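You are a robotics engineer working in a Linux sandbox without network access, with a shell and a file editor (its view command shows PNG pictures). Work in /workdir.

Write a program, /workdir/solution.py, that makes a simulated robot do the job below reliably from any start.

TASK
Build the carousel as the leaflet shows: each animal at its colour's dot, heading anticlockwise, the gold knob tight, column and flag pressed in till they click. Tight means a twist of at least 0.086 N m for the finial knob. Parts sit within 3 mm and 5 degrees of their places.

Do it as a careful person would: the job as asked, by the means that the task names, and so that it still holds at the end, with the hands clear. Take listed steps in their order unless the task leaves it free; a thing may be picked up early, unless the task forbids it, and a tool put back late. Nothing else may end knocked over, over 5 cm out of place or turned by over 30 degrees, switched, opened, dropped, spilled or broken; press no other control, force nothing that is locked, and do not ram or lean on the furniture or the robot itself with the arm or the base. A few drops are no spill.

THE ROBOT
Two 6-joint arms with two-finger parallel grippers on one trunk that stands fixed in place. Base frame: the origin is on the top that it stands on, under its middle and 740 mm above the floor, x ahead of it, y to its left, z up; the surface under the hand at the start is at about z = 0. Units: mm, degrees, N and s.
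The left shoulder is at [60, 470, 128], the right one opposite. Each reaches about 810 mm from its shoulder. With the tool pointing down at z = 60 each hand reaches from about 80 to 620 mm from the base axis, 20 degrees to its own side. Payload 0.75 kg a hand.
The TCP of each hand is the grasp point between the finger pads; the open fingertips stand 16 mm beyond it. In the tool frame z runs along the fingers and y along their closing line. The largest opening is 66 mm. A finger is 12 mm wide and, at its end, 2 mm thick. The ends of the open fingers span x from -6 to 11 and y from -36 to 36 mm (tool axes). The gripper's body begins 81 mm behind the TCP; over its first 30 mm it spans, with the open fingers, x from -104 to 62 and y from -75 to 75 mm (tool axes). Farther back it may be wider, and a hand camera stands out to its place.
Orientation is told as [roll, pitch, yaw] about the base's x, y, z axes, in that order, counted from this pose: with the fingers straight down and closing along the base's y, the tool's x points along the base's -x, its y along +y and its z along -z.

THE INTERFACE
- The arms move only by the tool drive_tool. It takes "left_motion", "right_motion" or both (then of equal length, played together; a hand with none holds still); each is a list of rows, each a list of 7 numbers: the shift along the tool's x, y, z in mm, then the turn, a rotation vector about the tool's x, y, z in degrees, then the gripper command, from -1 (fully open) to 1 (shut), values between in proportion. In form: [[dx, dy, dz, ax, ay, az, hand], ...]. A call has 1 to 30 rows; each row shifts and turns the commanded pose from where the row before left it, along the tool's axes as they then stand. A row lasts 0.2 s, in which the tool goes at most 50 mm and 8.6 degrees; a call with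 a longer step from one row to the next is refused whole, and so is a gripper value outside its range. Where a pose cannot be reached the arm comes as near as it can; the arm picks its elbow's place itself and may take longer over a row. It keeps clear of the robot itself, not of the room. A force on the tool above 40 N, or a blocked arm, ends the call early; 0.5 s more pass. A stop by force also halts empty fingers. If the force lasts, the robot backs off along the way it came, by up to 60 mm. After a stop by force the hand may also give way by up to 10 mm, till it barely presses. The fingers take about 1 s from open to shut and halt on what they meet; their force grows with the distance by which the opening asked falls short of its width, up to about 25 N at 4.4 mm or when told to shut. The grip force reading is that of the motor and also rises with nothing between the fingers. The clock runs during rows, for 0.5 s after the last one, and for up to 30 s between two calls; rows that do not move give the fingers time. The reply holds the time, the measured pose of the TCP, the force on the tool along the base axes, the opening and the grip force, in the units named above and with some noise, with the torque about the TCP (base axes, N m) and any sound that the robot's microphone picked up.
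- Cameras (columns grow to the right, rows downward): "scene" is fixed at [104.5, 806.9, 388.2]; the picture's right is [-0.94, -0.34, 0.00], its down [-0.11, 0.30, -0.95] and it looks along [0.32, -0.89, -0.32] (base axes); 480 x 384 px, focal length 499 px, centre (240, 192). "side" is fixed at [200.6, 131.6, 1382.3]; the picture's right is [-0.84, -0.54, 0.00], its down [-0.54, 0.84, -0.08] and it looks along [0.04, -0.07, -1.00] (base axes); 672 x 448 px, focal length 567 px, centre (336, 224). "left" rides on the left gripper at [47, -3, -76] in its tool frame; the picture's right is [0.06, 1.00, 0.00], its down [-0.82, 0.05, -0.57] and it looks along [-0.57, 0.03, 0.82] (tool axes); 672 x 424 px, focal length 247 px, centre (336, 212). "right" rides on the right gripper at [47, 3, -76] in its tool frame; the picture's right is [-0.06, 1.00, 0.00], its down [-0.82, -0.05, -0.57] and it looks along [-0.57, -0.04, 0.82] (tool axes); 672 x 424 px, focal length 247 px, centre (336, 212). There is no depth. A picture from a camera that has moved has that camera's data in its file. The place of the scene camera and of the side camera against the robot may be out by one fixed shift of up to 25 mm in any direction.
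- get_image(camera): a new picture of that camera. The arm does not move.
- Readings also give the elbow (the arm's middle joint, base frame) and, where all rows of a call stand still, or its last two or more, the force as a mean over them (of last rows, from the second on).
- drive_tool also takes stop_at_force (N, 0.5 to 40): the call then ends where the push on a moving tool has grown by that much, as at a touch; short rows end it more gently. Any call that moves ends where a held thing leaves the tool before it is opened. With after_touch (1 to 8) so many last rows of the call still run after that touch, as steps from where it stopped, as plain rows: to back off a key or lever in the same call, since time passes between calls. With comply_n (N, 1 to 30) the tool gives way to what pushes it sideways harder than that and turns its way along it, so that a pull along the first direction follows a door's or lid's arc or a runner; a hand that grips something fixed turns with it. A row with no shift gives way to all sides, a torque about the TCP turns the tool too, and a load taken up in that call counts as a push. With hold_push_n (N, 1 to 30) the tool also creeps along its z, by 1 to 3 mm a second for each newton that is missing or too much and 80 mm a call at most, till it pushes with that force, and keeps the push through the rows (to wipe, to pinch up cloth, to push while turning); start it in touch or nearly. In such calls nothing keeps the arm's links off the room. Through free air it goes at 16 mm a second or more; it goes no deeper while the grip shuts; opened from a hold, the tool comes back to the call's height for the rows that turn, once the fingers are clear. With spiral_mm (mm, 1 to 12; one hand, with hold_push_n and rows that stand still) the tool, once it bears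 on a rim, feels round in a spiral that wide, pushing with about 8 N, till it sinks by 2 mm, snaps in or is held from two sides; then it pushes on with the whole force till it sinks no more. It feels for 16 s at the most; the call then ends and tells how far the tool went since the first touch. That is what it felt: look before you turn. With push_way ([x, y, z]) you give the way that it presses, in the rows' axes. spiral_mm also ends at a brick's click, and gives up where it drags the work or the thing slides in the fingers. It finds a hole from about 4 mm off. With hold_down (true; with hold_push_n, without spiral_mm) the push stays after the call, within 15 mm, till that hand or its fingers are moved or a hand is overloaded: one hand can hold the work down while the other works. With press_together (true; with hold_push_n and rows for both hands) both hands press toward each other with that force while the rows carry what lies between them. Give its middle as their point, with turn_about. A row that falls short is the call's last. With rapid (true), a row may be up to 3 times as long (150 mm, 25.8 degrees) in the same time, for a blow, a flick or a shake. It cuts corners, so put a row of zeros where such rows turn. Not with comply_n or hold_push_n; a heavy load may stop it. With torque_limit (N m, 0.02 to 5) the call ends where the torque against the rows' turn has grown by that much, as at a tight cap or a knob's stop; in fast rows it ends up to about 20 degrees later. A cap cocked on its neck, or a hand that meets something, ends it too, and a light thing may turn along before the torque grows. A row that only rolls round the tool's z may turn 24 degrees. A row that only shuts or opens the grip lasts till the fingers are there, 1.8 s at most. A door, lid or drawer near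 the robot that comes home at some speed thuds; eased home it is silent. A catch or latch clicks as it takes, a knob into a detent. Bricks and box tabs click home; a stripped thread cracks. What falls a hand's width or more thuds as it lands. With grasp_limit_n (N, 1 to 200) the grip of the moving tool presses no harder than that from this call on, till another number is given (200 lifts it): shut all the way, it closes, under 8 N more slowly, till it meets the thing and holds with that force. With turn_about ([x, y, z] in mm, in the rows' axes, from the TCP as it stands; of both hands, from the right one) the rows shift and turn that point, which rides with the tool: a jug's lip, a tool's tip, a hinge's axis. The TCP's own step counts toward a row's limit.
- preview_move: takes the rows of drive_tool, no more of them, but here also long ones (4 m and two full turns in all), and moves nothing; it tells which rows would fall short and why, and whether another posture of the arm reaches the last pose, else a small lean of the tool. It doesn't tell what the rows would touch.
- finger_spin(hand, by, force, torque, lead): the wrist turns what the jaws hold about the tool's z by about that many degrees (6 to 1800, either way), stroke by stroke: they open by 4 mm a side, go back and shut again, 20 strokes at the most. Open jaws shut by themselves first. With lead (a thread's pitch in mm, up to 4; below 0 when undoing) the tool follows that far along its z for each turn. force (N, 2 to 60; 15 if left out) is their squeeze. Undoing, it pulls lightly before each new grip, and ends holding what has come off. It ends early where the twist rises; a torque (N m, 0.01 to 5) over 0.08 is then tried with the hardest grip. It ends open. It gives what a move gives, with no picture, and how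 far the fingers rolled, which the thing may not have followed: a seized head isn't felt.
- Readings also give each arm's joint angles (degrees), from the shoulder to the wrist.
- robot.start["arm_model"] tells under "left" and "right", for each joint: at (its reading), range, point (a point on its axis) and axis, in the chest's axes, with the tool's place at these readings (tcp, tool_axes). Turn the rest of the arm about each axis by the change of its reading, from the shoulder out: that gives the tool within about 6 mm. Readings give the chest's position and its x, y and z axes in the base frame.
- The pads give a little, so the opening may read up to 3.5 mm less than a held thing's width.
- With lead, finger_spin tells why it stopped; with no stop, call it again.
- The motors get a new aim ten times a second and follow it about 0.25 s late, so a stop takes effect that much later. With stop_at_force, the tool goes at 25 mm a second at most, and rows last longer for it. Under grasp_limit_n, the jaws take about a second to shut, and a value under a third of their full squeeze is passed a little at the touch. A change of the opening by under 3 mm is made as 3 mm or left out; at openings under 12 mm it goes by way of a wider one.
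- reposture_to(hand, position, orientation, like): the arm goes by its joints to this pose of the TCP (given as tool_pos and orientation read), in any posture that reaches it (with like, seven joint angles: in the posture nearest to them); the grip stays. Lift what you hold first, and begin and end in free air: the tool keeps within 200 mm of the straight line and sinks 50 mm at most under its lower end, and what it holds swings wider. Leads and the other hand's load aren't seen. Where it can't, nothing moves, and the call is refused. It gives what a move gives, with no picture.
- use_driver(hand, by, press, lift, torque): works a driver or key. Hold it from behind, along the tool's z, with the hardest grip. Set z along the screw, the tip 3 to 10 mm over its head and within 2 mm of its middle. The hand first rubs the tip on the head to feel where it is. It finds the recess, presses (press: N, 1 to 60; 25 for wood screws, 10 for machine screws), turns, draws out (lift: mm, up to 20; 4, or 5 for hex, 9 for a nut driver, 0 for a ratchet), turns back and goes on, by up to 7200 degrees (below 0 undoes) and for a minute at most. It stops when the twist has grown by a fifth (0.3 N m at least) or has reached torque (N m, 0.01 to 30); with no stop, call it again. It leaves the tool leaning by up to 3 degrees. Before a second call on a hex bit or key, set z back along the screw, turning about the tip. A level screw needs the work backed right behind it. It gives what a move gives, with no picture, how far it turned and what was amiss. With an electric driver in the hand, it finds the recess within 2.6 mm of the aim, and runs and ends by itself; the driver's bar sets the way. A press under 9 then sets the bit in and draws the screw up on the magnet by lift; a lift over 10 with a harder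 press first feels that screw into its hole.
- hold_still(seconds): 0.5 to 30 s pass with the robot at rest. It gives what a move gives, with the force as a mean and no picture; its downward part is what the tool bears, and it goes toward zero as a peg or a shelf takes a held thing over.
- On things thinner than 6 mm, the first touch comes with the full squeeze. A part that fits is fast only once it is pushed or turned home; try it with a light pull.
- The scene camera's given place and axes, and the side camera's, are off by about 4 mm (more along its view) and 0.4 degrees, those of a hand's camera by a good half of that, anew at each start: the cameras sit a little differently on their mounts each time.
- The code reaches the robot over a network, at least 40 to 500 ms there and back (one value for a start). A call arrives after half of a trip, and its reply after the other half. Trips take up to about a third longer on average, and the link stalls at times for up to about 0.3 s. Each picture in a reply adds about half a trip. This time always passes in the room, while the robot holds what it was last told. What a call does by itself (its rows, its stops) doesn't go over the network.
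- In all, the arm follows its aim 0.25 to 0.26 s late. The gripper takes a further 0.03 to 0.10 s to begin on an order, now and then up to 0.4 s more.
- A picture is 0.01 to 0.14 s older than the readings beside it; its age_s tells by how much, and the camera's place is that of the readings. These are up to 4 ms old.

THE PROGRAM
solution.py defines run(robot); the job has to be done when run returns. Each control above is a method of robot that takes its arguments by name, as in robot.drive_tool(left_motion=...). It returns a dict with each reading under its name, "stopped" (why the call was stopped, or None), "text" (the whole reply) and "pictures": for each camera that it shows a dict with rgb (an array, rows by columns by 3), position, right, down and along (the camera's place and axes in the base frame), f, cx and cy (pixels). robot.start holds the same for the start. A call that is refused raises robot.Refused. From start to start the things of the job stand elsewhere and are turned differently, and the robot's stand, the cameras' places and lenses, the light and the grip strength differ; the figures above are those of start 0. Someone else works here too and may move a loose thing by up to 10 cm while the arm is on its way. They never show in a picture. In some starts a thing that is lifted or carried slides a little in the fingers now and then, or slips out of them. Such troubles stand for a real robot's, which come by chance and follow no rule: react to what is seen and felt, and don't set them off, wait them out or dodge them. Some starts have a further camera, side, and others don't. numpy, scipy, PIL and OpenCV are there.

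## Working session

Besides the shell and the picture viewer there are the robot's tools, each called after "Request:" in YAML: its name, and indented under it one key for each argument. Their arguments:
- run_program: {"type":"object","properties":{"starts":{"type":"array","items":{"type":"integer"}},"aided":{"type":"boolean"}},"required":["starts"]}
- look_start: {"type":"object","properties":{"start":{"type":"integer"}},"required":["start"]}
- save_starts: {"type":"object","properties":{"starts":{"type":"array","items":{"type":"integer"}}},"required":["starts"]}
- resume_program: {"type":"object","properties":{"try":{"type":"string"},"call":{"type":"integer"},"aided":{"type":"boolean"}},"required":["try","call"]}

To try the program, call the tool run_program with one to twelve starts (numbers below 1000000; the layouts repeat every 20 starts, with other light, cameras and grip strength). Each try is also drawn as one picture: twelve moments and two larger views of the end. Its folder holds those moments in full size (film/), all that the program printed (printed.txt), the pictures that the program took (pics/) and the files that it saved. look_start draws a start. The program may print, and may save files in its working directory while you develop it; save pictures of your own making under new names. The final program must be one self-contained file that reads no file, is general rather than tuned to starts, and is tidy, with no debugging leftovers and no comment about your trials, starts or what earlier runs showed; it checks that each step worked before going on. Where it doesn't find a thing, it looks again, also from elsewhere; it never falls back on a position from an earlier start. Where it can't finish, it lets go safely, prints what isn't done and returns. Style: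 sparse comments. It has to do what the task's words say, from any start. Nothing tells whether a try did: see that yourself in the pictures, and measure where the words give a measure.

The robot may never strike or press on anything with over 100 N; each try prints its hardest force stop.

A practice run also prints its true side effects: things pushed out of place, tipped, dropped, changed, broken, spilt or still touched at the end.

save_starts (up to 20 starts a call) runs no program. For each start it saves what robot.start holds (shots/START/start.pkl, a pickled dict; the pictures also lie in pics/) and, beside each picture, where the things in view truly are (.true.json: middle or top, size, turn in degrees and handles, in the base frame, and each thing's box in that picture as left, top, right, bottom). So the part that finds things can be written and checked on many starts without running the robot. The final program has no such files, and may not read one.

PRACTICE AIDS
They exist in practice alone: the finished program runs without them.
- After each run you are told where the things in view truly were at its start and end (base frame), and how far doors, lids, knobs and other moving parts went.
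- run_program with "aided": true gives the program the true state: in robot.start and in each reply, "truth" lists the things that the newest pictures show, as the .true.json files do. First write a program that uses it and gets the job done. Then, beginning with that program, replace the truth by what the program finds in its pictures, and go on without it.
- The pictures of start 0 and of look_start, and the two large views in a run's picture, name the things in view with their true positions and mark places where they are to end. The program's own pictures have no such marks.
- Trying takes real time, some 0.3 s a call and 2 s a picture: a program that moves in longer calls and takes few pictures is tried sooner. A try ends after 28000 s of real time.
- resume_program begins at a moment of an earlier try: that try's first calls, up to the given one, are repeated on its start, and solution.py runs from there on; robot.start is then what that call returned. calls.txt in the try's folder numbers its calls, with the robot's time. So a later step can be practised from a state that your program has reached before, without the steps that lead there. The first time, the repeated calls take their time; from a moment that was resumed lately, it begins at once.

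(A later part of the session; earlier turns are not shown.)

```bash
cd /workdir; ls; ls dev; ls runs | tail -20
```

```text
dev
pics
runs
shots
solution.py
start0
big.py
brief.sh
build.py
chk.py
cl.py
cpl.py
cy.py
d1.py
d2.py
d3.py
devlog.py
ed.py
el.py
ev.py
explore_base.py
fal.py
fc.py
fd.py
fitdbg.py
g1.py
g2.py
g3.py
g4.py
geom.py
head.py
ins.py
k1.py
k2.py
k3.py
k4.py
k5.py
k6.py
k7.py
k8.py
k9.py
kin.py
kin1.py
kin2.py
kit.py
kit_v1.py
kn.py
lag.py
lag2.py
main.py
mock.py
mont.py
motion.py
motion_v1.py
off.py
ov.py
p1.py
pc.py
pg.py
pl.py
pl1.py
pl2.py
pl3.py
plan.py
refine.py
rend.py
sc.py
sight.py
sight_v1.py
sp.py
task.py
tr2.py
tru.py
v2
v3
v4
v5
v6
v7
v8
v9
vis0.py
why.py
why2.py
world.py
world_v1.py
x1.py
x10.py
x11.py
x12.py
x13.py
x2.py
x3.py
x4.py
x5.py
x6.py
x7.py
x8.py
x9.py
xm.py
z1.py
z2.py
z3.py
zoom.py
023_start306
023_start307
023_start308
023_start309
024_start221
024_start229
025_start300
025_start301
025_start302
025_start304
025_start305
025_start306
025_start308
026_start310
026_start312
026_start313
026_start314
026_start315
026_start316
026_start317
```

```bash
cd /workdir; for s in 312 313 314; do echo == $s; ls runs/026_start$s | head; grep -nE "TROUBLE|refused|no way out" runs/026_start$s/out.txt | head -30; done
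```

```text
== 312
calls.pkl
calls.txt
cp122.pkl
cp150.pkl
cp161.pkl
cp305.pkl
cp326.pkl
cp333.pkl
cp34.pkl
cp340.pkl
65:TROUBLE the turtle slipped out
196:TROUBLE the tapir slipped out
476:TROUBLE the tapir is not in sight
477:TROUBLE neither hand can bring the tapir to its place
483:TROUBLE reposture_to was refused: it found no way there; nothing moved
494:TROUBLE reposture_to was refused: it found no way there; nothing moved
498:TROUBLE the left arm finds no way out
502:TROUBLE the left arm finds no way out
508:TROUBLE the left arm finds no way out
512:TROUBLE the left arm finds no way out
516:TROUBLE the left arm finds no way out
520:TROUBLE the left arm finds no way out
524:TROUBLE the left arm finds no way out
528:TROUBLE the left arm finds no way out
532:TROUBLE the left arm finds no way out
537:TROUBLE reposture_to was refused: it found no way there; nothing moved
540:TROUBLE reposture_to was refused: it found no way there; nothing moved
543:TROUBLE reposture_to was refused: it found no way there; nothing moved
546:TROUBLE reposture_to was refused: it found no way there; nothing moved
549:TROUBLE reposture_to was refused: it found no way there; nothing moved
552:TROUBLE reposture_to was refused: it found no way there; nothing moved
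555:TROUBLE reposture_to was refused: it found no way there; nothing moved
560:TROUBLE reposture_to was refused: it found no way there; nothing moved
563:TROUBLE reposture_to was refused: it found no way there; nothing moved
566:TROUBLE reposture_to was refused: it found no way there; nothing moved
569:TROUBLE reposture_to was refused: it found no way there; nothing moved
572:TROUBLE reposture_to was refused: it found no way there; nothing moved
575:TROUBLE reposture_to was refused: it found no way there; nothing moved
578:TROUBLE reposture_to was refused: it found no way there; nothing moved
583:TROUBLE reposture_to was refused: it found no way there; nothing moved
== 313
calls.pkl
calls.txt
cp115.pkl
cp136.pkl
cp145.pkl
cp188.pkl
cp221.pkl
cp235.pkl
cp34.pkl
cp444.pkl
63:TROUBLE the column slipped out
94:TROUBLE the column is not between the fingers
203:TROUBLE the canopy slipped out
300:TROUBLE the knob slipped out
603:TROUBLE the knob is not in sight
632:TROUBLE reposture_to was refused: it found no way there; nothing moved
653:TROUBLE reposture_to was refused: it found no way there; nothing moved
658:TROUBLE reposture_to was refused: it found no way there; nothing moved
663:TROUBLE reposture_to was refused: it found no way there; nothing moved
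668:TROUBLE reposture_to was refused: it found no way there; nothing moved
672:TROUBLE reposture_to was refused: it found no way there; nothing moved
674:TROUBLE reposture_to was refused: it found no way there; nothing moved
676:TROUBLE reposture_to was refused: it found no way there; nothing moved
== 314
calls.pkl
calls.txt
cp168.pkl
cp204.pkl
cp212.pkl
cp255.pkl
cp276.pkl
cp284.pkl
cp356.pkl
cp36.pkl
70:TROUBLE the tapir is not where it was
79:TROUBLE the tapir slipped out
285:TROUBLE the turtle slipped out
377:TROUBLE the elephant slipped out
560:TROUBLE the pole slipped out
837:TROUBLE reposture_to was refused: it found no way there; nothing moved
1121:TROUBLE the left arm finds no way out
1129:TROUBLE the left arm finds no way out
1137:TROUBLE the left arm finds no way out
1145:TROUBLE the left arm finds no way out
1153:TROUBLE the left arm finds no way out
1159:TROUBLE the left arm finds no way out
1163:TROUBLE the left arm finds no way out
1167:TROUBLE the left arm finds no way out
1171:TROUBLE the left arm finds no way out
1175:TROUBLE the left arm finds no way out
1179:TROUBLE the left arm finds no way out
1183:TROUBLE the left arm finds no way out
1187:TROUBLE the left arm finds no way out
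1189:TROUBLE the left arm finds no way out
1191:TROUBLE the left arm finds no way out
```

```bash
cd /workdir; sed -n 440,500p runs/026_start312/out.txt | cut -c1-260; echo ......; sed -n 590,640p runs/026_start313/out.txt | cut -c1-260
```

```text
     see #268 r canopy True 424 0.95 [-0.07  0.02  0.  ] [0.01 0.   0.  ] chi 4 
     see #268 r flag True 56 0.84 [-0.11 -0.    0.  ] [-0.01  0.1   0.23] chi 1 
     spot #268 tapir True [ 492.06 -193.49   33.71] yaw 2 tilt 2 [(103, 0.66), (66, 0.38), (69, 0.38), (91, 0.16), (62, 0.37), (27, 0.11), (125, 0.2), (52, 0.5), (50, 0.4), (118, 0.23), (107, 0.32), (89, 0.13), (59, 0.17), (59, 0.14), (31, 0.23), (32, 0.34), (
     see #270 r tapir False 124 0.04 [0. 0. 0.] [0. 0. 0.] chi -1 
     see #270 r canopy True 37 0.92 [-0.08 -0.15 -0.04] [-0.01  0.   -0.01] chi 2 
     spot #270 tapir True [ 449.39 -239.66   32.9 ] yaw -177 tilt 173 [(85, 0.31), (101, 0.15), (147, 0.37), (44, 0.36), (83, 0.35), (96, 0.18), (8, 0.0), (29, 0.59), (2, 0.0), (51, 0.55), (30, 0.57), (36, 0.0), (0, 0.0), (0, 0.0), (0, 0.0), (0, 0.0), (0, 0.0)
     see #272 r tapir True 75 0.57 [ -6.32   3.22 -21.94] [  3.29 -11.52   0.12] chi 909 gain 0.46
     see #272 r canopy True 159 0.89 [-0.13 -0.05 -0.02] [ 0.    0.01 -0.01] chi 1 
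     spot #272 tapir False [ 449.36 -234.63   12.28] yaw 137 tilt 162 [(65, 0.4), (66, 0.35), (130, 0.26), (136, 0.15), (78, 0.38), (155, 0.12), (55, 0.38), (75, 0.31), (127, 0.2), (64, 0.23), (80, 0.29), (85, 0.25), (109, 0.26), (174, 0.2), (157, 0.12), (194,
     see #274 r plinth True 99 0.84 [-0.   -0.01  0.  ] [ 0.  0. -0.] chi 0 
     see #274 r column True 113 0.65 [0.01 0.05 0.04] [-0.01 -0.01 -0.02] chi 2 
     see #274 r pole True 29 0.79 [-0.01  0.03  0.03] [-0.   -0.01 -0.02] chi 1 
     see #274 r pole True 60 0.68 [-0.01  0.01  0.02] [-0.   -0.   -0.01] chi 1 
     see #274 r canopy True 266 0.96 [ 0.08 -0.03 -0.04] [0.01 0.01 0.01] chi 2 
     spot #274 tapir True [397.19  85.81  40.12] yaw -117 tilt 105 [(68, 0.41), (105, 0.45), (0, 0.0), (61, 0.23), (118, 0.35), (10, 0.0), (4, 0.0), (112, 0.45), (51, 0.1), (10, 0.0), (57, 0.33), (20, 0.2), (30, 0.3), (52, 0.15), (31, 0.23), (92, 0.09), (33, 0
     see #276 r plinth True 246 0.91 [-0.05 -0.02  0.02] [-0.    0.   -0.01] chi 3 
     see #276 r tapir False 83 0.13 [0. 0. 0.] [0. 0. 0.] chi -1 
     see #276 r pole True 25 0.92 [-0.02 -0.01  0.02] [ 0.   -0.   -0.05] chi 1 
     see #276 r pole True 25 0.92 [-0.  0.  0.] [ 0. -0.  0.] chi 0 
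     see #276 r pole True 31 0.87 [ 0.01 -0.02  0.02] [-0.   -0.02 -0.12] chi 1 
     spot #276 tapir True [ 380.39 -168.22   33.77] yaw 125 tilt 3 [(32, 0.25), (18, 0.44), (23, 0.22), (92, 0.51), (32, 0.31), (35, 0.26), (3, 0.0), (6, 0.0), (37, 0.43), (8, 0.0), (21, 0.52), (14, 0.64), (135, 0.33), (91, 0.23), (205, 0.28), (81, 0.25), (126
     see #279 l column True 27 0.85 [ 0.02 -0.01  0.01] [-0.02 -0.01 -0.07] chi 2 
     see #279 l tapir False 77 0.25 [0. 0. 0.] [0. 0. 0.] chi -1 
     see #279 l canopy True 297 0.92 [-0.04  0.05  0.01] [0. 0. 0.] chi 4 
     see #279 l knob True 57 0.88 [ 0.04 -0.03 -0.1 ] [-0.04 -0.    1.05] chi 1 
     spot #279 tapir False [ 380.39 -168.2    33.77] yaw 125 tilt 3 [] 0.0s
     see #282 l pole True 63 0.73 [ 0.01 -0.02  0.02] [ 0.   -0.01  0.03] chi 2 
     spot #282 tapir True [239.27 514.97  34.74] yaw -142 tilt 13 [(104, 0.32), (70, 0.33), (121, 0.79), (68, 0.32), (75, 0.44), (121, 0.34), (115, 0.36), (137, 0.28), (83, 0.4), (104, 0.79), (56, 0.55), (98, 0.28), (98, 0.65)] 19.4s
     see #284 l tapir False 102 0.0 [0. 0. 0.] [0. 0. 0.] chi -1 
     see #284 l pole True 55 0.91 [0.01 0.   0.03] [ 0.   -0.01 -0.1 ] chi 1 
     spot #284 tapir True [158.38 469.92  33.68] yaw 89 tilt 11 [(50, 0.0), (45, 0.82), (86, 0.0), (107, 0.03), (51, 0.1), (113, 0.93), (2, 0.0), (2, 0.0), (41, 0.05), (0, 0.0), (0, 0.0), (13, 0.0), (115, 0.88)] 11.2s
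     see #286 l tiger True 35 0.94 [ 0.03 -0.01  0.01] [ 0.   -0.01  0.  ] chi 3 
     see #286 l tapir False 76 0.45 [0. 0. 0.] [0. 0. 0.] chi -1 
     spot #286 tapir True [ 80.06 452.84  33.7 ] yaw 97 tilt 9 [(86, 0.26), (142, 0.44), (121, 0.57), (5, 0.0), (153, 0.48), (108, 0.65), (94, 0.38), (74, 0.34), (166, 0.36), (103, 0.35), (66, 0.39), (82, 0.37), (88, 0.27)] 11.5s
RECOVERED tapir True [ 80.06 452.84  33.7 ] yaw 97 tilt 9 t=1412
   TRUE tapir [341.0, 120.0, 28.0] yaw -18.0 tilt 39
TROUBLE the tapir is not in sight
TROUBLE neither hand can bring the tapir to its place
RECOVER tapir t=1412
   #288 ["left hand out of reach, approached as far as the arm can: row 12 (row 12: the arm would meet the robot's body; short by 4.0 mm and 2.0 degrees)"]
   #290 ["left hand out of reach, approached as far as the arm can: row 3 (row 3: the arm would meet the robot's body; short by 4.0 mm and 3.0 degrees)"]
RECOVERED tapir False [ 80.06 452.84  33.7 ] yaw 97 tilt 9 t=1444
   TRUE tapir [341.0, 120.0, 28.0] yaw -18.0 tilt 39
TROUBLE reposture_to was refused: it found no way there; nothing moved
RECOVER tapir t=1444
     see #292 l elephant True 26 0.92 [ 0.02 -0.01  0.01] [-0. -0.  0.] chi 1 
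     spot #292 tapir True [150.5  569.18  33.9 ] yaw -114 tilt 3 [(124, 0.48), (122, 0.48), (123, 0.44), (129, 0.64), (59, 0.29), (150, 0.55), (124, 0.52), (125, 0.63), (114, 0.29), (63, 0.48), (65, 0.34), (101, 0.19), (126, 0.41)] 11.8s
     see #294 l tapir False 78 0.0 [0. 0. 0.] [0. 0. 0.] chi -1 
     spot #294 tapir True [107.21 580.52  34.34] yaw -93 tilt 3 [(134, 0.4), (132, 0.39), (116, 0.36), (146, 0.5), (72, 0.29), (69, 0.26), (70, 0.27), (121, 0.34), (140, 0.39), (72, 0.38), (103, 0.22), (142, 0.08), (143, 0.45)] 7.9s
   #295 ["left hand out of reach, approached as far as the arm can: row 21 (row 21: the arm would meet the robot's body; short by 16.0 mm and 3.0 degrees)"]
   #297 ["left hand out of reach, approached as far as the arm can: row 1 (row 1: the arm would meet the robot's body; short by 4.0 mm and 6.0 degrees)"]
   #299 ["left hand out of reach, approached as far as the arm can: row 1 (row 1: the arm would meet the robot's body; short by 7.0 mm and 7.0 degrees)"]
RECOVERED tapir True [107.21 580.52  34.34] yaw -93 tilt 3 t=1481
   TRUE tapir [341.0, 120.0, 28.0] yaw -18.0 tilt 39
TROUBLE reposture_to was refused: it found no way there; nothing moved
plan tapir left fetch False [130. 150.   0.] lean 30 t=1481
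   #300 ["left hand out of reach, approached as far as the arm can: row 10 (row 10: the arm would meet the robot's body; short by 9.0 mm and 3.0 degrees)"]
   #302 ["stopped in row 3 (left hand): the arm was blocked (arm near the robot's body); the commanded pose is now the measured one"]
TROUBLE the left arm finds no way out
plan tapir left fetch False [130. 150.   0.] lean 30 t=1511
   #303 ["left hand out of reach, approached as far as the arm can: row 1 (row 1: the arm would meet the robot's body; short by 3.0 mm and 5.0 degrees)"]
......
   #402 ["left hand out of reach, approached as far as the arm can: row 5 (row 5: the arm would meet the robot's body; short by 12.0 mm and 6.0 degrees)"]
   #404 ["left hand out of reach, approached as far as the arm can: row 2 (row 2: the arm would meet the robot's body; short by 5.0 mm and 4.0 degrees)"]
     see #407 l plinth True 141 0.65 [-0.01  0.01  0.01] [-0. -0.  0.] chi 4 
     see #407 l tiger True 55 0.82 [-0.01 -0.01 -0.  ] [-0.  0.  0.] chi 1 
     see #407 l tapir True 74 0.95 [ 0.   -0.01 -0.01] [-0.    0.    0.01] chi 1 
     see #407 l elephant True 67 0.94 [ 0.   -0.   -0.02] [-0.   -0.    0.01] chi 1 
     see #407 l pole True 64 0.73 [-0.   -0.    0.01] [-0.   -0.   -0.05] chi 0 
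     see #407 l flag True 35 0.69 [-0.   -0.    0.02] [-0. -0. -0.] chi 0 
     spot #407 knob False [ 220.33 -427.06   21.39] yaw -97 tilt 76 [(3, 0.0), (37, 0.05), (11, 0.0), (62, 0.11), (53, 0.17), (58, 0.12), (5, 0.0), (9, 0.0), (8, 0.0), (11, 0.0), (8, 0.0), (7, 0.0), (28, 0.0), (41, 0.0)] 2.9s
     see #410 l turtle True 39 0.82 [-0.    0.    0.01] [ 0.02 -0.    0.01] chi 1 
     spot #410 knob False [ 220.33 -427.06   21.39] yaw -97 tilt 76 [(50, 0.32), (0, 0.0), (38, 0.18), (53, 0.19), (7, 0.0), (68, 0.21), (0, 0.0), (0, 0.0), (0, 0.0), (0, 0.0), (0, 0.0), (0, 0.0)] 2.9s
RECOVERED knob False [ 220.33 -427.06   21.39] yaw -97 tilt 76 t=1048
   TRUE knob [287.0, -139.0, 12.0] yaw -144.0 tilt 180
TROUBLE the knob is not in sight
RECOVER knob t=1048
     see #413 r flag True 57 0.86 [ 0.   -0.01 -0.02] [-0. -0. -0.] chi 1 
     spot #413 knob False [ 220.33 -427.06   21.39] yaw -97 tilt 76 [(59, 0.05), (50, 0.16), (63, 0.08), (61, 0.08), (11, 0.0), (4, 0.0), (2, 0.0), (2, 0.0), (1, 0.0), (1, 0.0), (1, 0.0), (1, 0.0), (65, 0.06), (66, 0.2)] 2.8s
     see #415 r flag True 62 0.85 [0.   0.01 0.  ] [ 0. -0. -0.] chi 1 
     spot #415 knob False [ 220.33 -427.06   21.39] yaw -97 tilt 76 [(31, 0.06), (41, 0.05), (36, 0.0), (7, 0.0), (61, 0.2), (49, 0.33), (0, 0.0), (3, 0.0), (45, 0.16), (1, 0.0), (0, 0.0), (0, 0.0), (65, 0.06), (63, 0.14)] 2.8s
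     see #417 r plinth True 167 0.74 [ 0.   -0.01  0.  ] [0. 0. 0.] chi 0 
     see #417 r tiger True 86 0.8 [-0.   -0.01  0.  ] [ 0. -0.  0.] chi 0 
     see #417 r elephant True 36 0.69 [-0.    0.    0.01] [ 0. -0. -0.] chi 0 
     see #417 r flag True 52 0.85 [-0.02  0.01  0.01] [0.01 0.01 0.  ] chi 1 
     spot #417 knob False [ 220.33 -427.06   21.39] yaw -97 tilt 76 [(59, 0.2), (62, 0.27), (0, 0.0), (52, 0.1), (60, 0.13), (59, 0.1), (0, 0.0), (0, 0.0), (0, 0.0), (0, 0.0), (0, 0.0), (0, 0.0), (65, 0.08), (61, 0.1)] 3.0s
     spot #419 knob False [ 220.33 -427.06   21.39] yaw -97 tilt 76 [(53, 0.19), (57, 0.32), (56, 0.27), (49, 0.1), (50, 0.1), (58, 0.21), (47, 0.51), (46, 0.48), (52, 0.37), (1, 0.0), (48, 0.33), (39, 0.38), (58, 0.22), (60, 0.08)] 3.2s
     see #421 r plinth True 87 0.87 [-0.  0. -0.] [ 0.  0. -0.] chi 1 
     see #421 r flag True 62 0.87 [-0.03  0.01  0.01] [ 0.01  0.   -0.  ] chi 2 
     spot #421 knob False [ 220.33 -427.06   21.39] yaw -97 tilt 76 [(0, 0.0), (49, 0.24), (63, 0.13), (62, 0.18), (55, 0.13), (40, 0.03), (9, 0.0), (1, 0.0), (1, 0.0), (0, 0.0), (2, 0.0), (2, 0.0), (68, 0.15), (69, 0.17)] 4.1s
     see #423 r flag True 68 0.9 [ 0.01  0.02 -0.02] [ 0.  0. -0.] chi 1 
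     spot #423 knob False [ 220.33 -427.06   21.39] yaw -97 tilt 76 [(0, 0.0), (40, 0.1), (61, 0.15), (66, 0.09), (40, 0.23), (46, 0.15), (3, 0.0), (3, 0.0), (9, 0.0), (0, 0.0), (2, 0.0), (2, 0.0), (66, 0.08), (57, 0.07)] 7.8s
     see #425 r flag True 57 0.89 [-0.   -0.   -0.02] [ 0. -0.  0.] chi 1 
     spot #425 knob False [ 220.33 -427.06   21.39] yaw -97 tilt 76 [(63, 0.08), (57, 0.12), (49, 0.18), (62, 0.1), (37, 0.05), (5, 0.0), (2, 0.0), (2, 0.0), (0, 0.0), (1, 0.0), (2, 0.0), (2, 0.0), (70, 0.09), (64, 0.08)] 6.3s
     see #427 r flag True 62 0.87 [0.01 0.01 0.  ] [ 0.01 -0.    0.  ] chi 1 
     spot #427 knob False [ 220.33 -427.06   21.39] yaw -97 tilt 76 [(23, 0.0), (7, 0.0), (35, 0.0), (62, 0.15), (38, 0.03), (47, 0.17), (4, 0.0), (0, 0.0), (3, 0.0), (2, 0.0), (5, 0.0), (2, 0.0), (59, 0.07), (63, 0.16)] 3.3s
     see #429 r plinth True 167 0.78 [0. 0. 0.] [0. 0. 0.] chi 1 
     see #429 r tiger True 84 0.76 [ 0.   -0.01  0.  ] [-0. -0.  0.] chi 0 
     see #429 r elephant True 72 0.72 [-1.99  0.84  0.03] [-0.01 -0.05 -5.71] chi 66 gain 0.14
     see #429 r flag True 50 0.9 [-0.01  0.   -0.  ] [0. 0. 0.] chi 0 
     spot #429 knob False [ 220.33 -427.06   21.39] yaw -97 tilt 76 [(59, 0.25), (62, 0.23), (5, 0.0), (39, 0.15), (58, 0.07), (66, 0.09), (4, 0.0), (0, 0.0), (5, 0.0), (5, 0.0), (5, 0.0), (5, 0.0), (62, 0.08), (59, 0.12)] 5.6s
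   #430 ["right hand out of reach, approached as far as the arm can: row 14 (row 14: the arm would meet the robot's body; short by 2.0 mm and 7.0 degrees)"]
RECOVERED knob False [ 220.33 -427.06   21.39] yaw -97 tilt 76 t=1132
   TRUE knob [287.0, -139.0, 12.0] yaw -144.0 tilt 180
TROUBLE reposture_to was refused: it found no way there; nothing moved
RECOVER knob t=1132
     see #432 r plinth True 34 1.0 [-0.  0.  0.] [ 0.  0. -0.] chi 0 
     see #432 r flag True 63 0.9 [-0.01  0.01  0.  ] [-0. -0.  0.] chi 1 
     spot #432 knob True [ 208.23 -441.73   17.41] yaw 85 tilt 88 [(27, 0.41), (59, 0.14), (63, 0.16), (0, 0.0), (41, 0.1), (70, 0.04), (9, 0.0), (33, 0.58), (9, 0.0), (1, 0.0), (4, 0.0), (4, 0.0), (30, 0.37), (0, 0.0)] 7.9s
     see #434 r knob False 64 0.14 [0. 0. 0.] [0. 0. 0.] chi -1 
     see #434 r flag True 76 0.89 [ 0.01  0.01 -0.  ] [ 0. -0.  0.] chi 1 
     spot #434 knob False [ 208.23 -441.73   17.41] yaw 85 tilt 88 [(73, 0.05), (37, 0.0), (32, 0.22), (66, 0.12), (55, 0.18), (65, 0.06), (0, 0.0), (49, 0.24), (60, 0.2), (0, 0.0), (40, 0.17), (60, 0.33), (76, 0.05), (81, 0.04)] 5.7s
     see #436 r plinth True 184 0.89 [-0.  0.  0.] [ 0.  0. -0.] chi 0 
```

```bash
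cd /workdir; wc -l dev/{head,geom,kin,kit,world,motion,sight,plan,task,main}.py; cat dev/motion.py
```

```text
     5 dev/head.py
   253 dev/geom.py
    46 dev/kin.py
   203 dev/kit.py
   365 dev/world.py
   402 dev/motion.py
   207 dev/sight.py
   143 dev/plan.py
   800 dev/task.py
     8 dev/main.py
  2432 total
from world import *


# ---------------------------------------------------------------- hands

WIDEST = 66.0
TALLEST = 175.0
WOBBLE = spread(0.25, 0.08)
JOINT_STIFFNESS = np.array([800, 250, 275, 100, 125, 10]) * 1000.0


class Trouble(Exception):
    """A step didn't go as meant."""


def hand_boxes(opening):
    """Low and high corners of boxes round the gripper in its tool frame; the fingers come first."""
    boxes, half = [], min(opening, WIDEST) / 2
    for z0, z1, x, inner, outer in ((12, 16, 7, 0, 4), (6, 12, 9, 0, 6), (-6, 6, 13, 0, 11), (-20, -6, 18, 1, 16),
                                    (-36, -20, 24, 1, 20), (-72, -36, 29, 2, 24)):
        boxes += [(-x, half + inner, z0, x, half + outer, z1), (-x, -half - outer, z0, x, -half - inner, z1)]
    boxes += [(-25, -76, -100, 20, 76, -71), (-40, -32, -225, 34, 32, -100),
              (-115, -24, -138, -40, 24, -91), (20, -13, -93, 63, 13, -70)]
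    return np.array(boxes, float).reshape(-1, 2, 3)


def box_points(boxes, step):
    points = []
    for lo, hi in boxes:
        ticks = [np.linspace(a, b, int((b - a) / step) + 2) for a, b in zip(lo, hi)]
        grid = np.stack(np.meshgrid(*ticks), -1).reshape(-1, 3)
        points.append(grid[((grid == lo) | (grid == hi)).any(1)])
    return np.vstack(points)


def box_distance(boxes, X):
    X = X[(abs(X - [-25, 0, -105]) < [120, 106, 150]).all(1)]
    d = abs(X[:, None] - boxes.mean(1)) - (boxes[:, 1] - boxes[:, 0]) / 2
    return (np.linalg.norm(np.maximum(d, 0), axis=-1) + np.minimum(d.max(-1), 0)).min(initial=99)


def tool_reading(reply, name):
    turn = Rotation.from_euler('xyz', reply[name + '_orientation'], degrees=True)
    return pose(reply[name + '_tool_pos'], turn.as_matrix() @ DOWN_POSE)


class Slack:
    """How far each joint rests behind its command: a bias, and friction against its last way."""

    def __init__(self):
        friction = np.radians([0.13, 0.9, 0.42, 0.1, 0.25, 0.2])
        self.x = np.c_[np.zeros(6), friction]
        self.P = np.array([np.diag([0.005 ** 2, (0.4 * f) ** 2]) for f in friction])
        self.noise = (0.001 + 0.12 * friction) ** 2

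    @staticmethod
    def sag(way, q):
        """The shoulder's load, and with it its friction, grows as the arm stretches out."""
        return np.radians(0.6 * way[1] - 0.9) * (np.sin(q[1]) - 0.35) * np.eye(6)[1]

    def lead(self, way, q):
        return self.x[:, 0] + way * self.x[:, 1] + self.sag(way, q)

    def forget(self, deg):
        self.P[:, 0, 0] += np.radians(deg) ** 2

    def learn(self, way, lag, moved):
        for j in np.flatnonzero(abs(way) > 0.9):
            h = np.array([1, way[j]])
            miss = lag[j] - h @ self.x[j]
            self.P[j] += np.diag([0.5, 0.1]) * self.noise[j]
            if moved[j] * way[j] > 0.001 or miss * way[j] > 0:
                gain = self.P[j] @ h / (h @ self.P[j] @ h + self.noise[j])
                self.x[j] += gain * miss
                self.P[j] -= np.outer(gain, h @ self.P[j])
        self.x[:, 1] = np.clip(self.x[:, 1], 0.0005, 0.04)


class Hand:
    def __init__(self, rig, name):
        start = rig.robot.start
        self.rig, self.name = rig, name
        self.chain = Chain(start['arm_model'][name], np.array(start['chest position']))
        self.side = np.sign(self.chain.shoulder[1])
        self.tool = Tool(rig.belief, self.chain)
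        self.tool.set(tool_reading(start, name))
        self.frame = Node(rig.belief, WOBBLE, None, self.tool)
        self.mount = inv(self.tool.read) @ picture_pose(start['pictures'][name])
        self.camera = Node(rig.belief, spread(2.5, 0.3), self.mount, self.frame)
        self.slack = Slack()
        self.command, self.jaws, self.trail, self.held, self.grip = self.tool.read, -1.0, [], None, None
        self.note(start)

    def note(self, reply):
        self.reads(tool_reading(reply, self.name))
        self.opening = reply[self.name + '_opening']
        self.force = np.array(reply[self.name + '_contact_force'])
        self.twist = -self.tool.read[:3, 2] @ reply[self.name + '_wrist_torque']
        self.posture = {'position': list(reply[self.name + '_tool_pos']),
                        'orientation': list(reply[self.name + '_orientation']),
                        'like': list(reply[self.name + '_joint angles'])}

    def reads(self, T):
        """What the arm's model misses is drawn afresh as the arm moves."""
        keep = 0.98 * np.exp(-apart(self.tool.read, T, 60, 15))
        self.frame.local = blend(np.eye(4), self.frame.local, keep)
        self.rig.belief.loosen(self.frame, WOBBLE * (1 - keep ** 2), keep)
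        self.tool.set(T)

    @property
    def T(self):
        return self.frame.T

    @property
    def q(self):
        return self.chain.joints(self.tool.read)

    @staticmethod
    @functools.lru_cache(20)
    def boxes(opening):
        return [block(*box.T.ravel(), HAND) for box in hand_boxes(opening)]

    def joints_for(self, T):
        return self.chain.joints(self.tool.reading_for(T @ inv(self.frame.local)))

    def room(self, T):
        """Degrees to spare in the joints with the tool at T."""
        rough = self.chain.room(self.chain.joints(T))
        return self.chain.room(self.joints_for(T)) if rough > -16 else rough

    def drive(self, commands, rest=0, **options):
        """Plays commanded poses, one a row where they are close enough; False if it was cut short."""
        poses, last = [], self.command
        for T in commands:
            n = int(np.ceil(max(apart(last, T, 45, 8), 1)))
            poses += [blend(last, T, (i + 1) / n) for i in range(n)]
            last = T
        poses += [last] * rest
        for i in range(0, len(poses), 30):
            steps = [inv(A) @ B for A, B in zip([self.command] + poses[i:], poses[i:i + 30])]
            rows = [[float(v) for v in (*D[:3, 3], *np.degrees(rotvec(D[:3, :3])), self.jaws)] for D in steps]
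            reply = self.rig.call('drive_tool', **{self.name + '_motion': rows}, **options)
            self.command = poses[i:i + 30][-1]
            cut = reply['stopped'] or 'out of reach' in reply['text']
            if 'now the measured one' in reply['text']:
                self.command = self.tool.read
            elif cut:
                self.stay()
            self.check_load(reply['text'])
            if cut:
                self.slack.forget(0.4)
                return False
        return True

    def check_load(self, text):
        if self.held and ('left the tool' in text or self.opening < 2):
            part, self.held = self.held, None
            part.put(part.T, part.play)
            part.found = part.missed = False
            raise Trouble(f'the {part.name} slipped out')

    def stay(self):
        """Makes the present pose the commanded one."""
        read = self.tool.read
        self.rig.call('reposture_to', hand=self.name, **self.posture)
        self.command = read

    def jacobian(self, point):
        """How each joint shifts a point that rides with the tool, and turns the tool."""
        points, axes, _ = self.chain.frames(self.q)
        return np.r_[np.cross(axes, point - points).T, axes.T]

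    def bear(self, force=0.0):
        """Commands the present pose so that the tool stays there, or presses down with about that force."""
        down = -self.jacobian(self.tool.read[:3, 3])[2]
        way = np.clip(down / 100, -1, 1) * (1.0 if force else 0.3)
        self.drive([self.chain.tool(self.q + self.slack.lead(way, self.q) + force * down / JOINT_STIFFNESS)])

    def wriggle(self, size):
        """Swings the wrist a little every way, with the command somewhat lower."""
        middle = self.chain.joints(above(self.command, -1.5))
        swings = [np.radians([0.22 * np.sin(a), 0, 0, 0, 0.55 * np.cos(a), 1.5 * np.sin(1.5 * a)])
                  for a in np.radians(60 * np.arange(12))]
        self.drive([self.chain.tool(middle + size * swing) for swing in swings + [0]])

    def follow(self, path, rest=1, free=True, **options):
        """Goes through joint poses, with each joint's command leading by its friction."""
        trail, way, commands = [self.q], np.zeros(6), []
        for q in path:
            way = np.clip(way + (q - trail[-1]) / np.radians([0.03, 0.05, 0.05, 0.08, 0.08, 0.15]), -1, 1)
            commands.append(self.chain.tool(q + self.slack.lead(way, q)))
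            trail.append(q)
        done = self.drive(commands, rest, **options)
        if done and free:
            lag = self.chain.joints(self.command) - self.q
            self.slack.learn(way, lag - self.slack.sag(way, self.q), self.q - trail[0])
        return done

    def line(self, T, step=12.0, **options):
        start = self.T
        n = int(np.ceil(max(apart(start, T, step, 5), 1)))
        return self.follow([self.joints_for(blend(start, T, (i + 1) / n)) for i in range(n)], **options)

    def rise(self, by, step, free=True):
        """Goes straight up, and makes sure of the height."""
        T = above(self.T, by)
        for again in range(4):
            self.line(T, step, free=free or again > 0)
            if self.miss(T)[2] < 5:
                break

    def roll(self, by, step, lead=0.0, **options):
        """Turns the wrist alone, by that step a row, and advances by the lead with each turn."""
        turns = np.linspace(0, by, int(np.ceil(abs(by) / step)) + 1)[1:]
        return self.drive([self.command @ pose(UP * lead * turn / 360, rz(turn)) for turn in turns], **options)

    def miss(self, T, point=(0, 0, 0)):
        return apply(T, point) - apply(self.T, point)

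    def settle(self, T, point=(0, 0, 0), within=0.5, height=1.5, tries=5):
        """Brings the tool to T till that point of its frame is close enough to its place."""
        for _ in range(tries):
            miss = self.miss(T, point)
            if norm(miss[:2]) < within and abs(miss[2]) < height and norm(between(self.T, T)[3:]) < 0.012:
                return True
            if not self.line(T):
                return False
        return norm(self.miss(T, point)) < 2 * (within + height)

    def open(self, width):
        self.jaws = jaws_for(width)
        self.drive([], 1, grasp_limit_n=200)

    def shut(self, force=200):
        self.jaws = 1.0
        self.drive([], 1, grasp_limit_n=force)

    def travel(self, T, opening=None, margin=10.0):
        """Goes to T round whatever is in the way; False where no way is found or it is cut short."""
        space, wide = Space(self), max(opening or 0, self.opening)
        cramped = space.gap(self.T, wide) < 6
        route = space.route(self.q, self.joints_for(T), self.opening if cramped else wide, margin)
        if route is None:
            return False
        self.trail, path = route, []
        for a, b in zip(route, route[1:]):
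            n = int(np.ceil(1.4 * strides(self.chain, a, b, 34 if self.held else 42, 7.5))) + 1
            s = (np.arange(n) + 1) / n
            path += [a + (b - a) * share for share in s * s * (3 - 2 * s)]
        if opening and not cramped:
            self.jaws = jaws_for(opening)
        arrived = self.follow(path, rest=2)
        if opening and cramped and arrived:
            self.open(opening)
        return arrived


def jaws_for(opening):
    return float(np.clip(1 - 2 * opening / WIDEST, -1, 1))


def strides(chain, a, b, mm, deg):
    way = [chain.tool(a + (b - a) * s) for s in np.linspace(0, 1, 4)]
    return sum(apart(A, B, mm, deg) for A, B in zip(way, way[1:]))


def post(at, radius, height):
    return np.array([[*(polar(radius, a) + at), z] for a in range(0, 360, 20) for z in range(0, height, 20)])


class Space:
    """What a hand has to keep clear of."""
    CORNERS = np.array(list(itertools.product((0, 1), repeat=3)))

    def __init__(self, hand, skip=(), alone=False):
        self.hand, rig = hand, hand.rig
        things = [t for t in rig.things if (t.found or t.missed) and t is not hand.held and t not in skip]
        self.points = np.vstack([apply(t.T, t.kind.cloud) for t in things] + [rig.fixtures])
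        fallen = [t for t in rig.parts if t.found and t is not hand.held and tilt_of(t.T) > 45]
        self.back = max([rig.back] + [apply(t.T, t.kind.hull)[:, 0].max() + 25 for t in fallen])
        other = rig.other(hand)
        away = UP * 2000 * alone
        joints = other.chain.frames(other.q)[0] + away
        self.partner = apply(other.T, box_points(hand_boxes(other.opening), 25)) + away
        self.partner_links = np.linspace(joints[2], joints[3], 10)
        self.add_partner([])

    def add_partner(self, clouds):
        self.partner = np.vstack([self.partner, *clouds])
        self.tree = cKDTree(np.vstack([self.points, self.partner]))

    def gap(self, T, opening, load=None):
        """The least distance from the arm, with the tool at T, and from its load to anything else."""
        boxes, into, chain = hand_boxes(opening), inv(T), self.hand.chain
        corners = apply(T, boxes[:, self.CORNERS, range(3)].reshape(-1, 3))
        joints = chain.frames(chain.joints(T))[0]
        links = np.vstack([np.linspace(joints[2], joints[3], 10), np.linspace(joints[1], joints[2], 8)[5:]])
        gaps = [box_distance(boxes, apply(into, self.points)),
                corners[:, 2].min() - self.hand.rig.floor + 6,
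                (self.back + 0.55 * corners[:, 2] - corners[:, 0]).min() * 0.85,
                box_distance(boxes, apply(into, self.partner)) - 14,
                np.linalg.norm(corners[:, None] - self.partner_links, axis=-1).min() - 60,
                self.tree.query(links, distance_upper_bound=90)[0].min() - 45,
                np.linalg.norm(links[:, None] - self.partner_links, axis=-1).min() - 105]
        if load is not None:
            X = apply(T, load)
            gaps += [self.tree.query(X, distance_upper_bound=30)[0].min() - 1.5, X[:, 2].min() - 24]
        return min(gaps + [30])

    def route(self, start, goal, opening, margin):
        """Joint poses from start to goal between which the way is clear, from a growing roadmap."""
        hand, chain, rng = self.hand, self.hand.chain, self.hand.rig.rng
        load = apply(hand.held.local, hand.held.kind.cloud[::3]) if hand.held else None

        def gap(q):
            return self.gap(hand.tool.model(chain.tool(q))[0], opening, load)

        ends = [(chain.tool(q)[:3, 3], min(gap(q), margin) - 1.5) for q in (start, goal)]

        def free(q):
            p = chain.tool(q)[:3, 3]
            return gap(q) >= min([margin + 6] + [g + 0.12 * norm(p - e) for e, g in ends])

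        def clear(a, b):
            shares = np.linspace(0, 1, int(strides(chain, a, b, 12, 6)) + 3)[1:-1]
            return all(free(a + (b - a) * s) for s in rng.permutation(shares))

        def moved(q, by):
            T = chain.tool(q)
            for lean in (0, 10, 20, 30):
                swing = rot(np.radians(lean) * np.r_[np.sin(q[0]), -np.cos(q[0]), 0])
                there = chain.joints(pose(T[:3, 3] + by, swing @ T[:3, :3]))
                if chain.room(there) > 0:
                    return there

        nodes, known = [start, goal], {}
        for wave in range(12):
            marks = np.array([np.r_[chain.tool(q)[:3, 3], 200 * q[3:]] for q in nodes])
            cost = np.linalg.norm(marks[:, None] - marks, axis=-1) + 60
            while True:
                for (i, j), good in known.items():
                    cost[i, j] = cost[j, i] = cost[i, j] if good else 0
                before, way = dijkstra(cost, indices=1, return_predecessors=True)[1], [0]
                if before[0] < 0:
                    break
                while way[-1] != 1:
                    way.append(before[way[-1]])
                for leg in zip(way, way[1:]):
                    known[leg] = leg in known or clear(nodes[leg[0]], nodes[leg[1]])
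                    if not known[leg]:
                        break
                else:
                    return [nodes[i] for i in way]
            fresh = [moved(start + (goal - start) * rng.uniform(0.2, 0.8), rng.normal(size=3) * 50 + UP * 90)]
            if wave == 2:
                fresh += hand.trail + [np.r_[goal[:3], start[3:]], np.r_[start[:3], goal[3:]]]
            if wave > 3:
                fresh += [moved(start + (goal - start) * rng.uniform(size=6), rng.normal(size=3) * 60 + UP * 60)]
            for q in (start, goal):
                back = -chain.tool(q)[:3, 2] * rng.uniform(20, 120)
                fresh += [moved(q, UP * (45, 100, 160, 20)[wave % 4] + rng.normal(size=3) * 4 * wave),
                          moved(q, back + rng.normal(size=3) * 10 * wave + UP * 20)]
            nodes += [q for q in fresh if q is not None and free(q)]


class Rig:
    """The robot, and what it believes about itself and the things."""

    def __init__(self, robot):
        self.robot, self.belief, self.rng = robot, Belief(), np.random.default_rng(0)
        self.left, self.right = Hand(self, 'left'), Hand(self, 'right')
        self.hands = self.left, self.right
        self.fixtures = np.vstack([post((0, 0), 55, 500)] + [post(h.chain.shoulder[:2], 70, 150) for h in self.hands])
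        self.things, self.parts, self.clicks, self.votes = [], [], 0, np.zeros(4)
        self.back, self.floor, self.lens = 415.0, TALLEST, {}
        self.plinth = self.canopy = self.knob = self.stock = None

    def other(self, hand):
        return self.right if hand is self.left else self.left

    def call(self, control, **arguments):
        try:
            reply = getattr(self.robot, control)(**arguments)
        except self.robot.Refused as refusal:
            raise Trouble(f'{control} was refused: {refusal}')
        heard = ' '.join(line for line in reply['text'].splitlines() if line.startswith('heard'))
        self.clicks += 'snap' in heard or 'click' in heard
        for hand in self.hands:
            if hand.name + '_tool_pos' in reply:
                hand.note(reply)
        return reply

    def view(self, hand):
        picture = self.call('get_image', camera=hand.name)['pictures'][hand.name]
        hand.reads(picture_pose(picture) @ inv(hand.mount))
        self.lens[hand.name] = View(picture, hand.camera)
        return self.lens[hand.name]

    def screens(self, thing, but=None):
        """Whatever may hide a thing or stand behind it."""
        return ([(t.pieces, t.T) for t in self.things if t.found and t is not thing]
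                + [(hand.boxes(round(hand.opening)), hand.T) for hand in self.hands if hand is not but])
```

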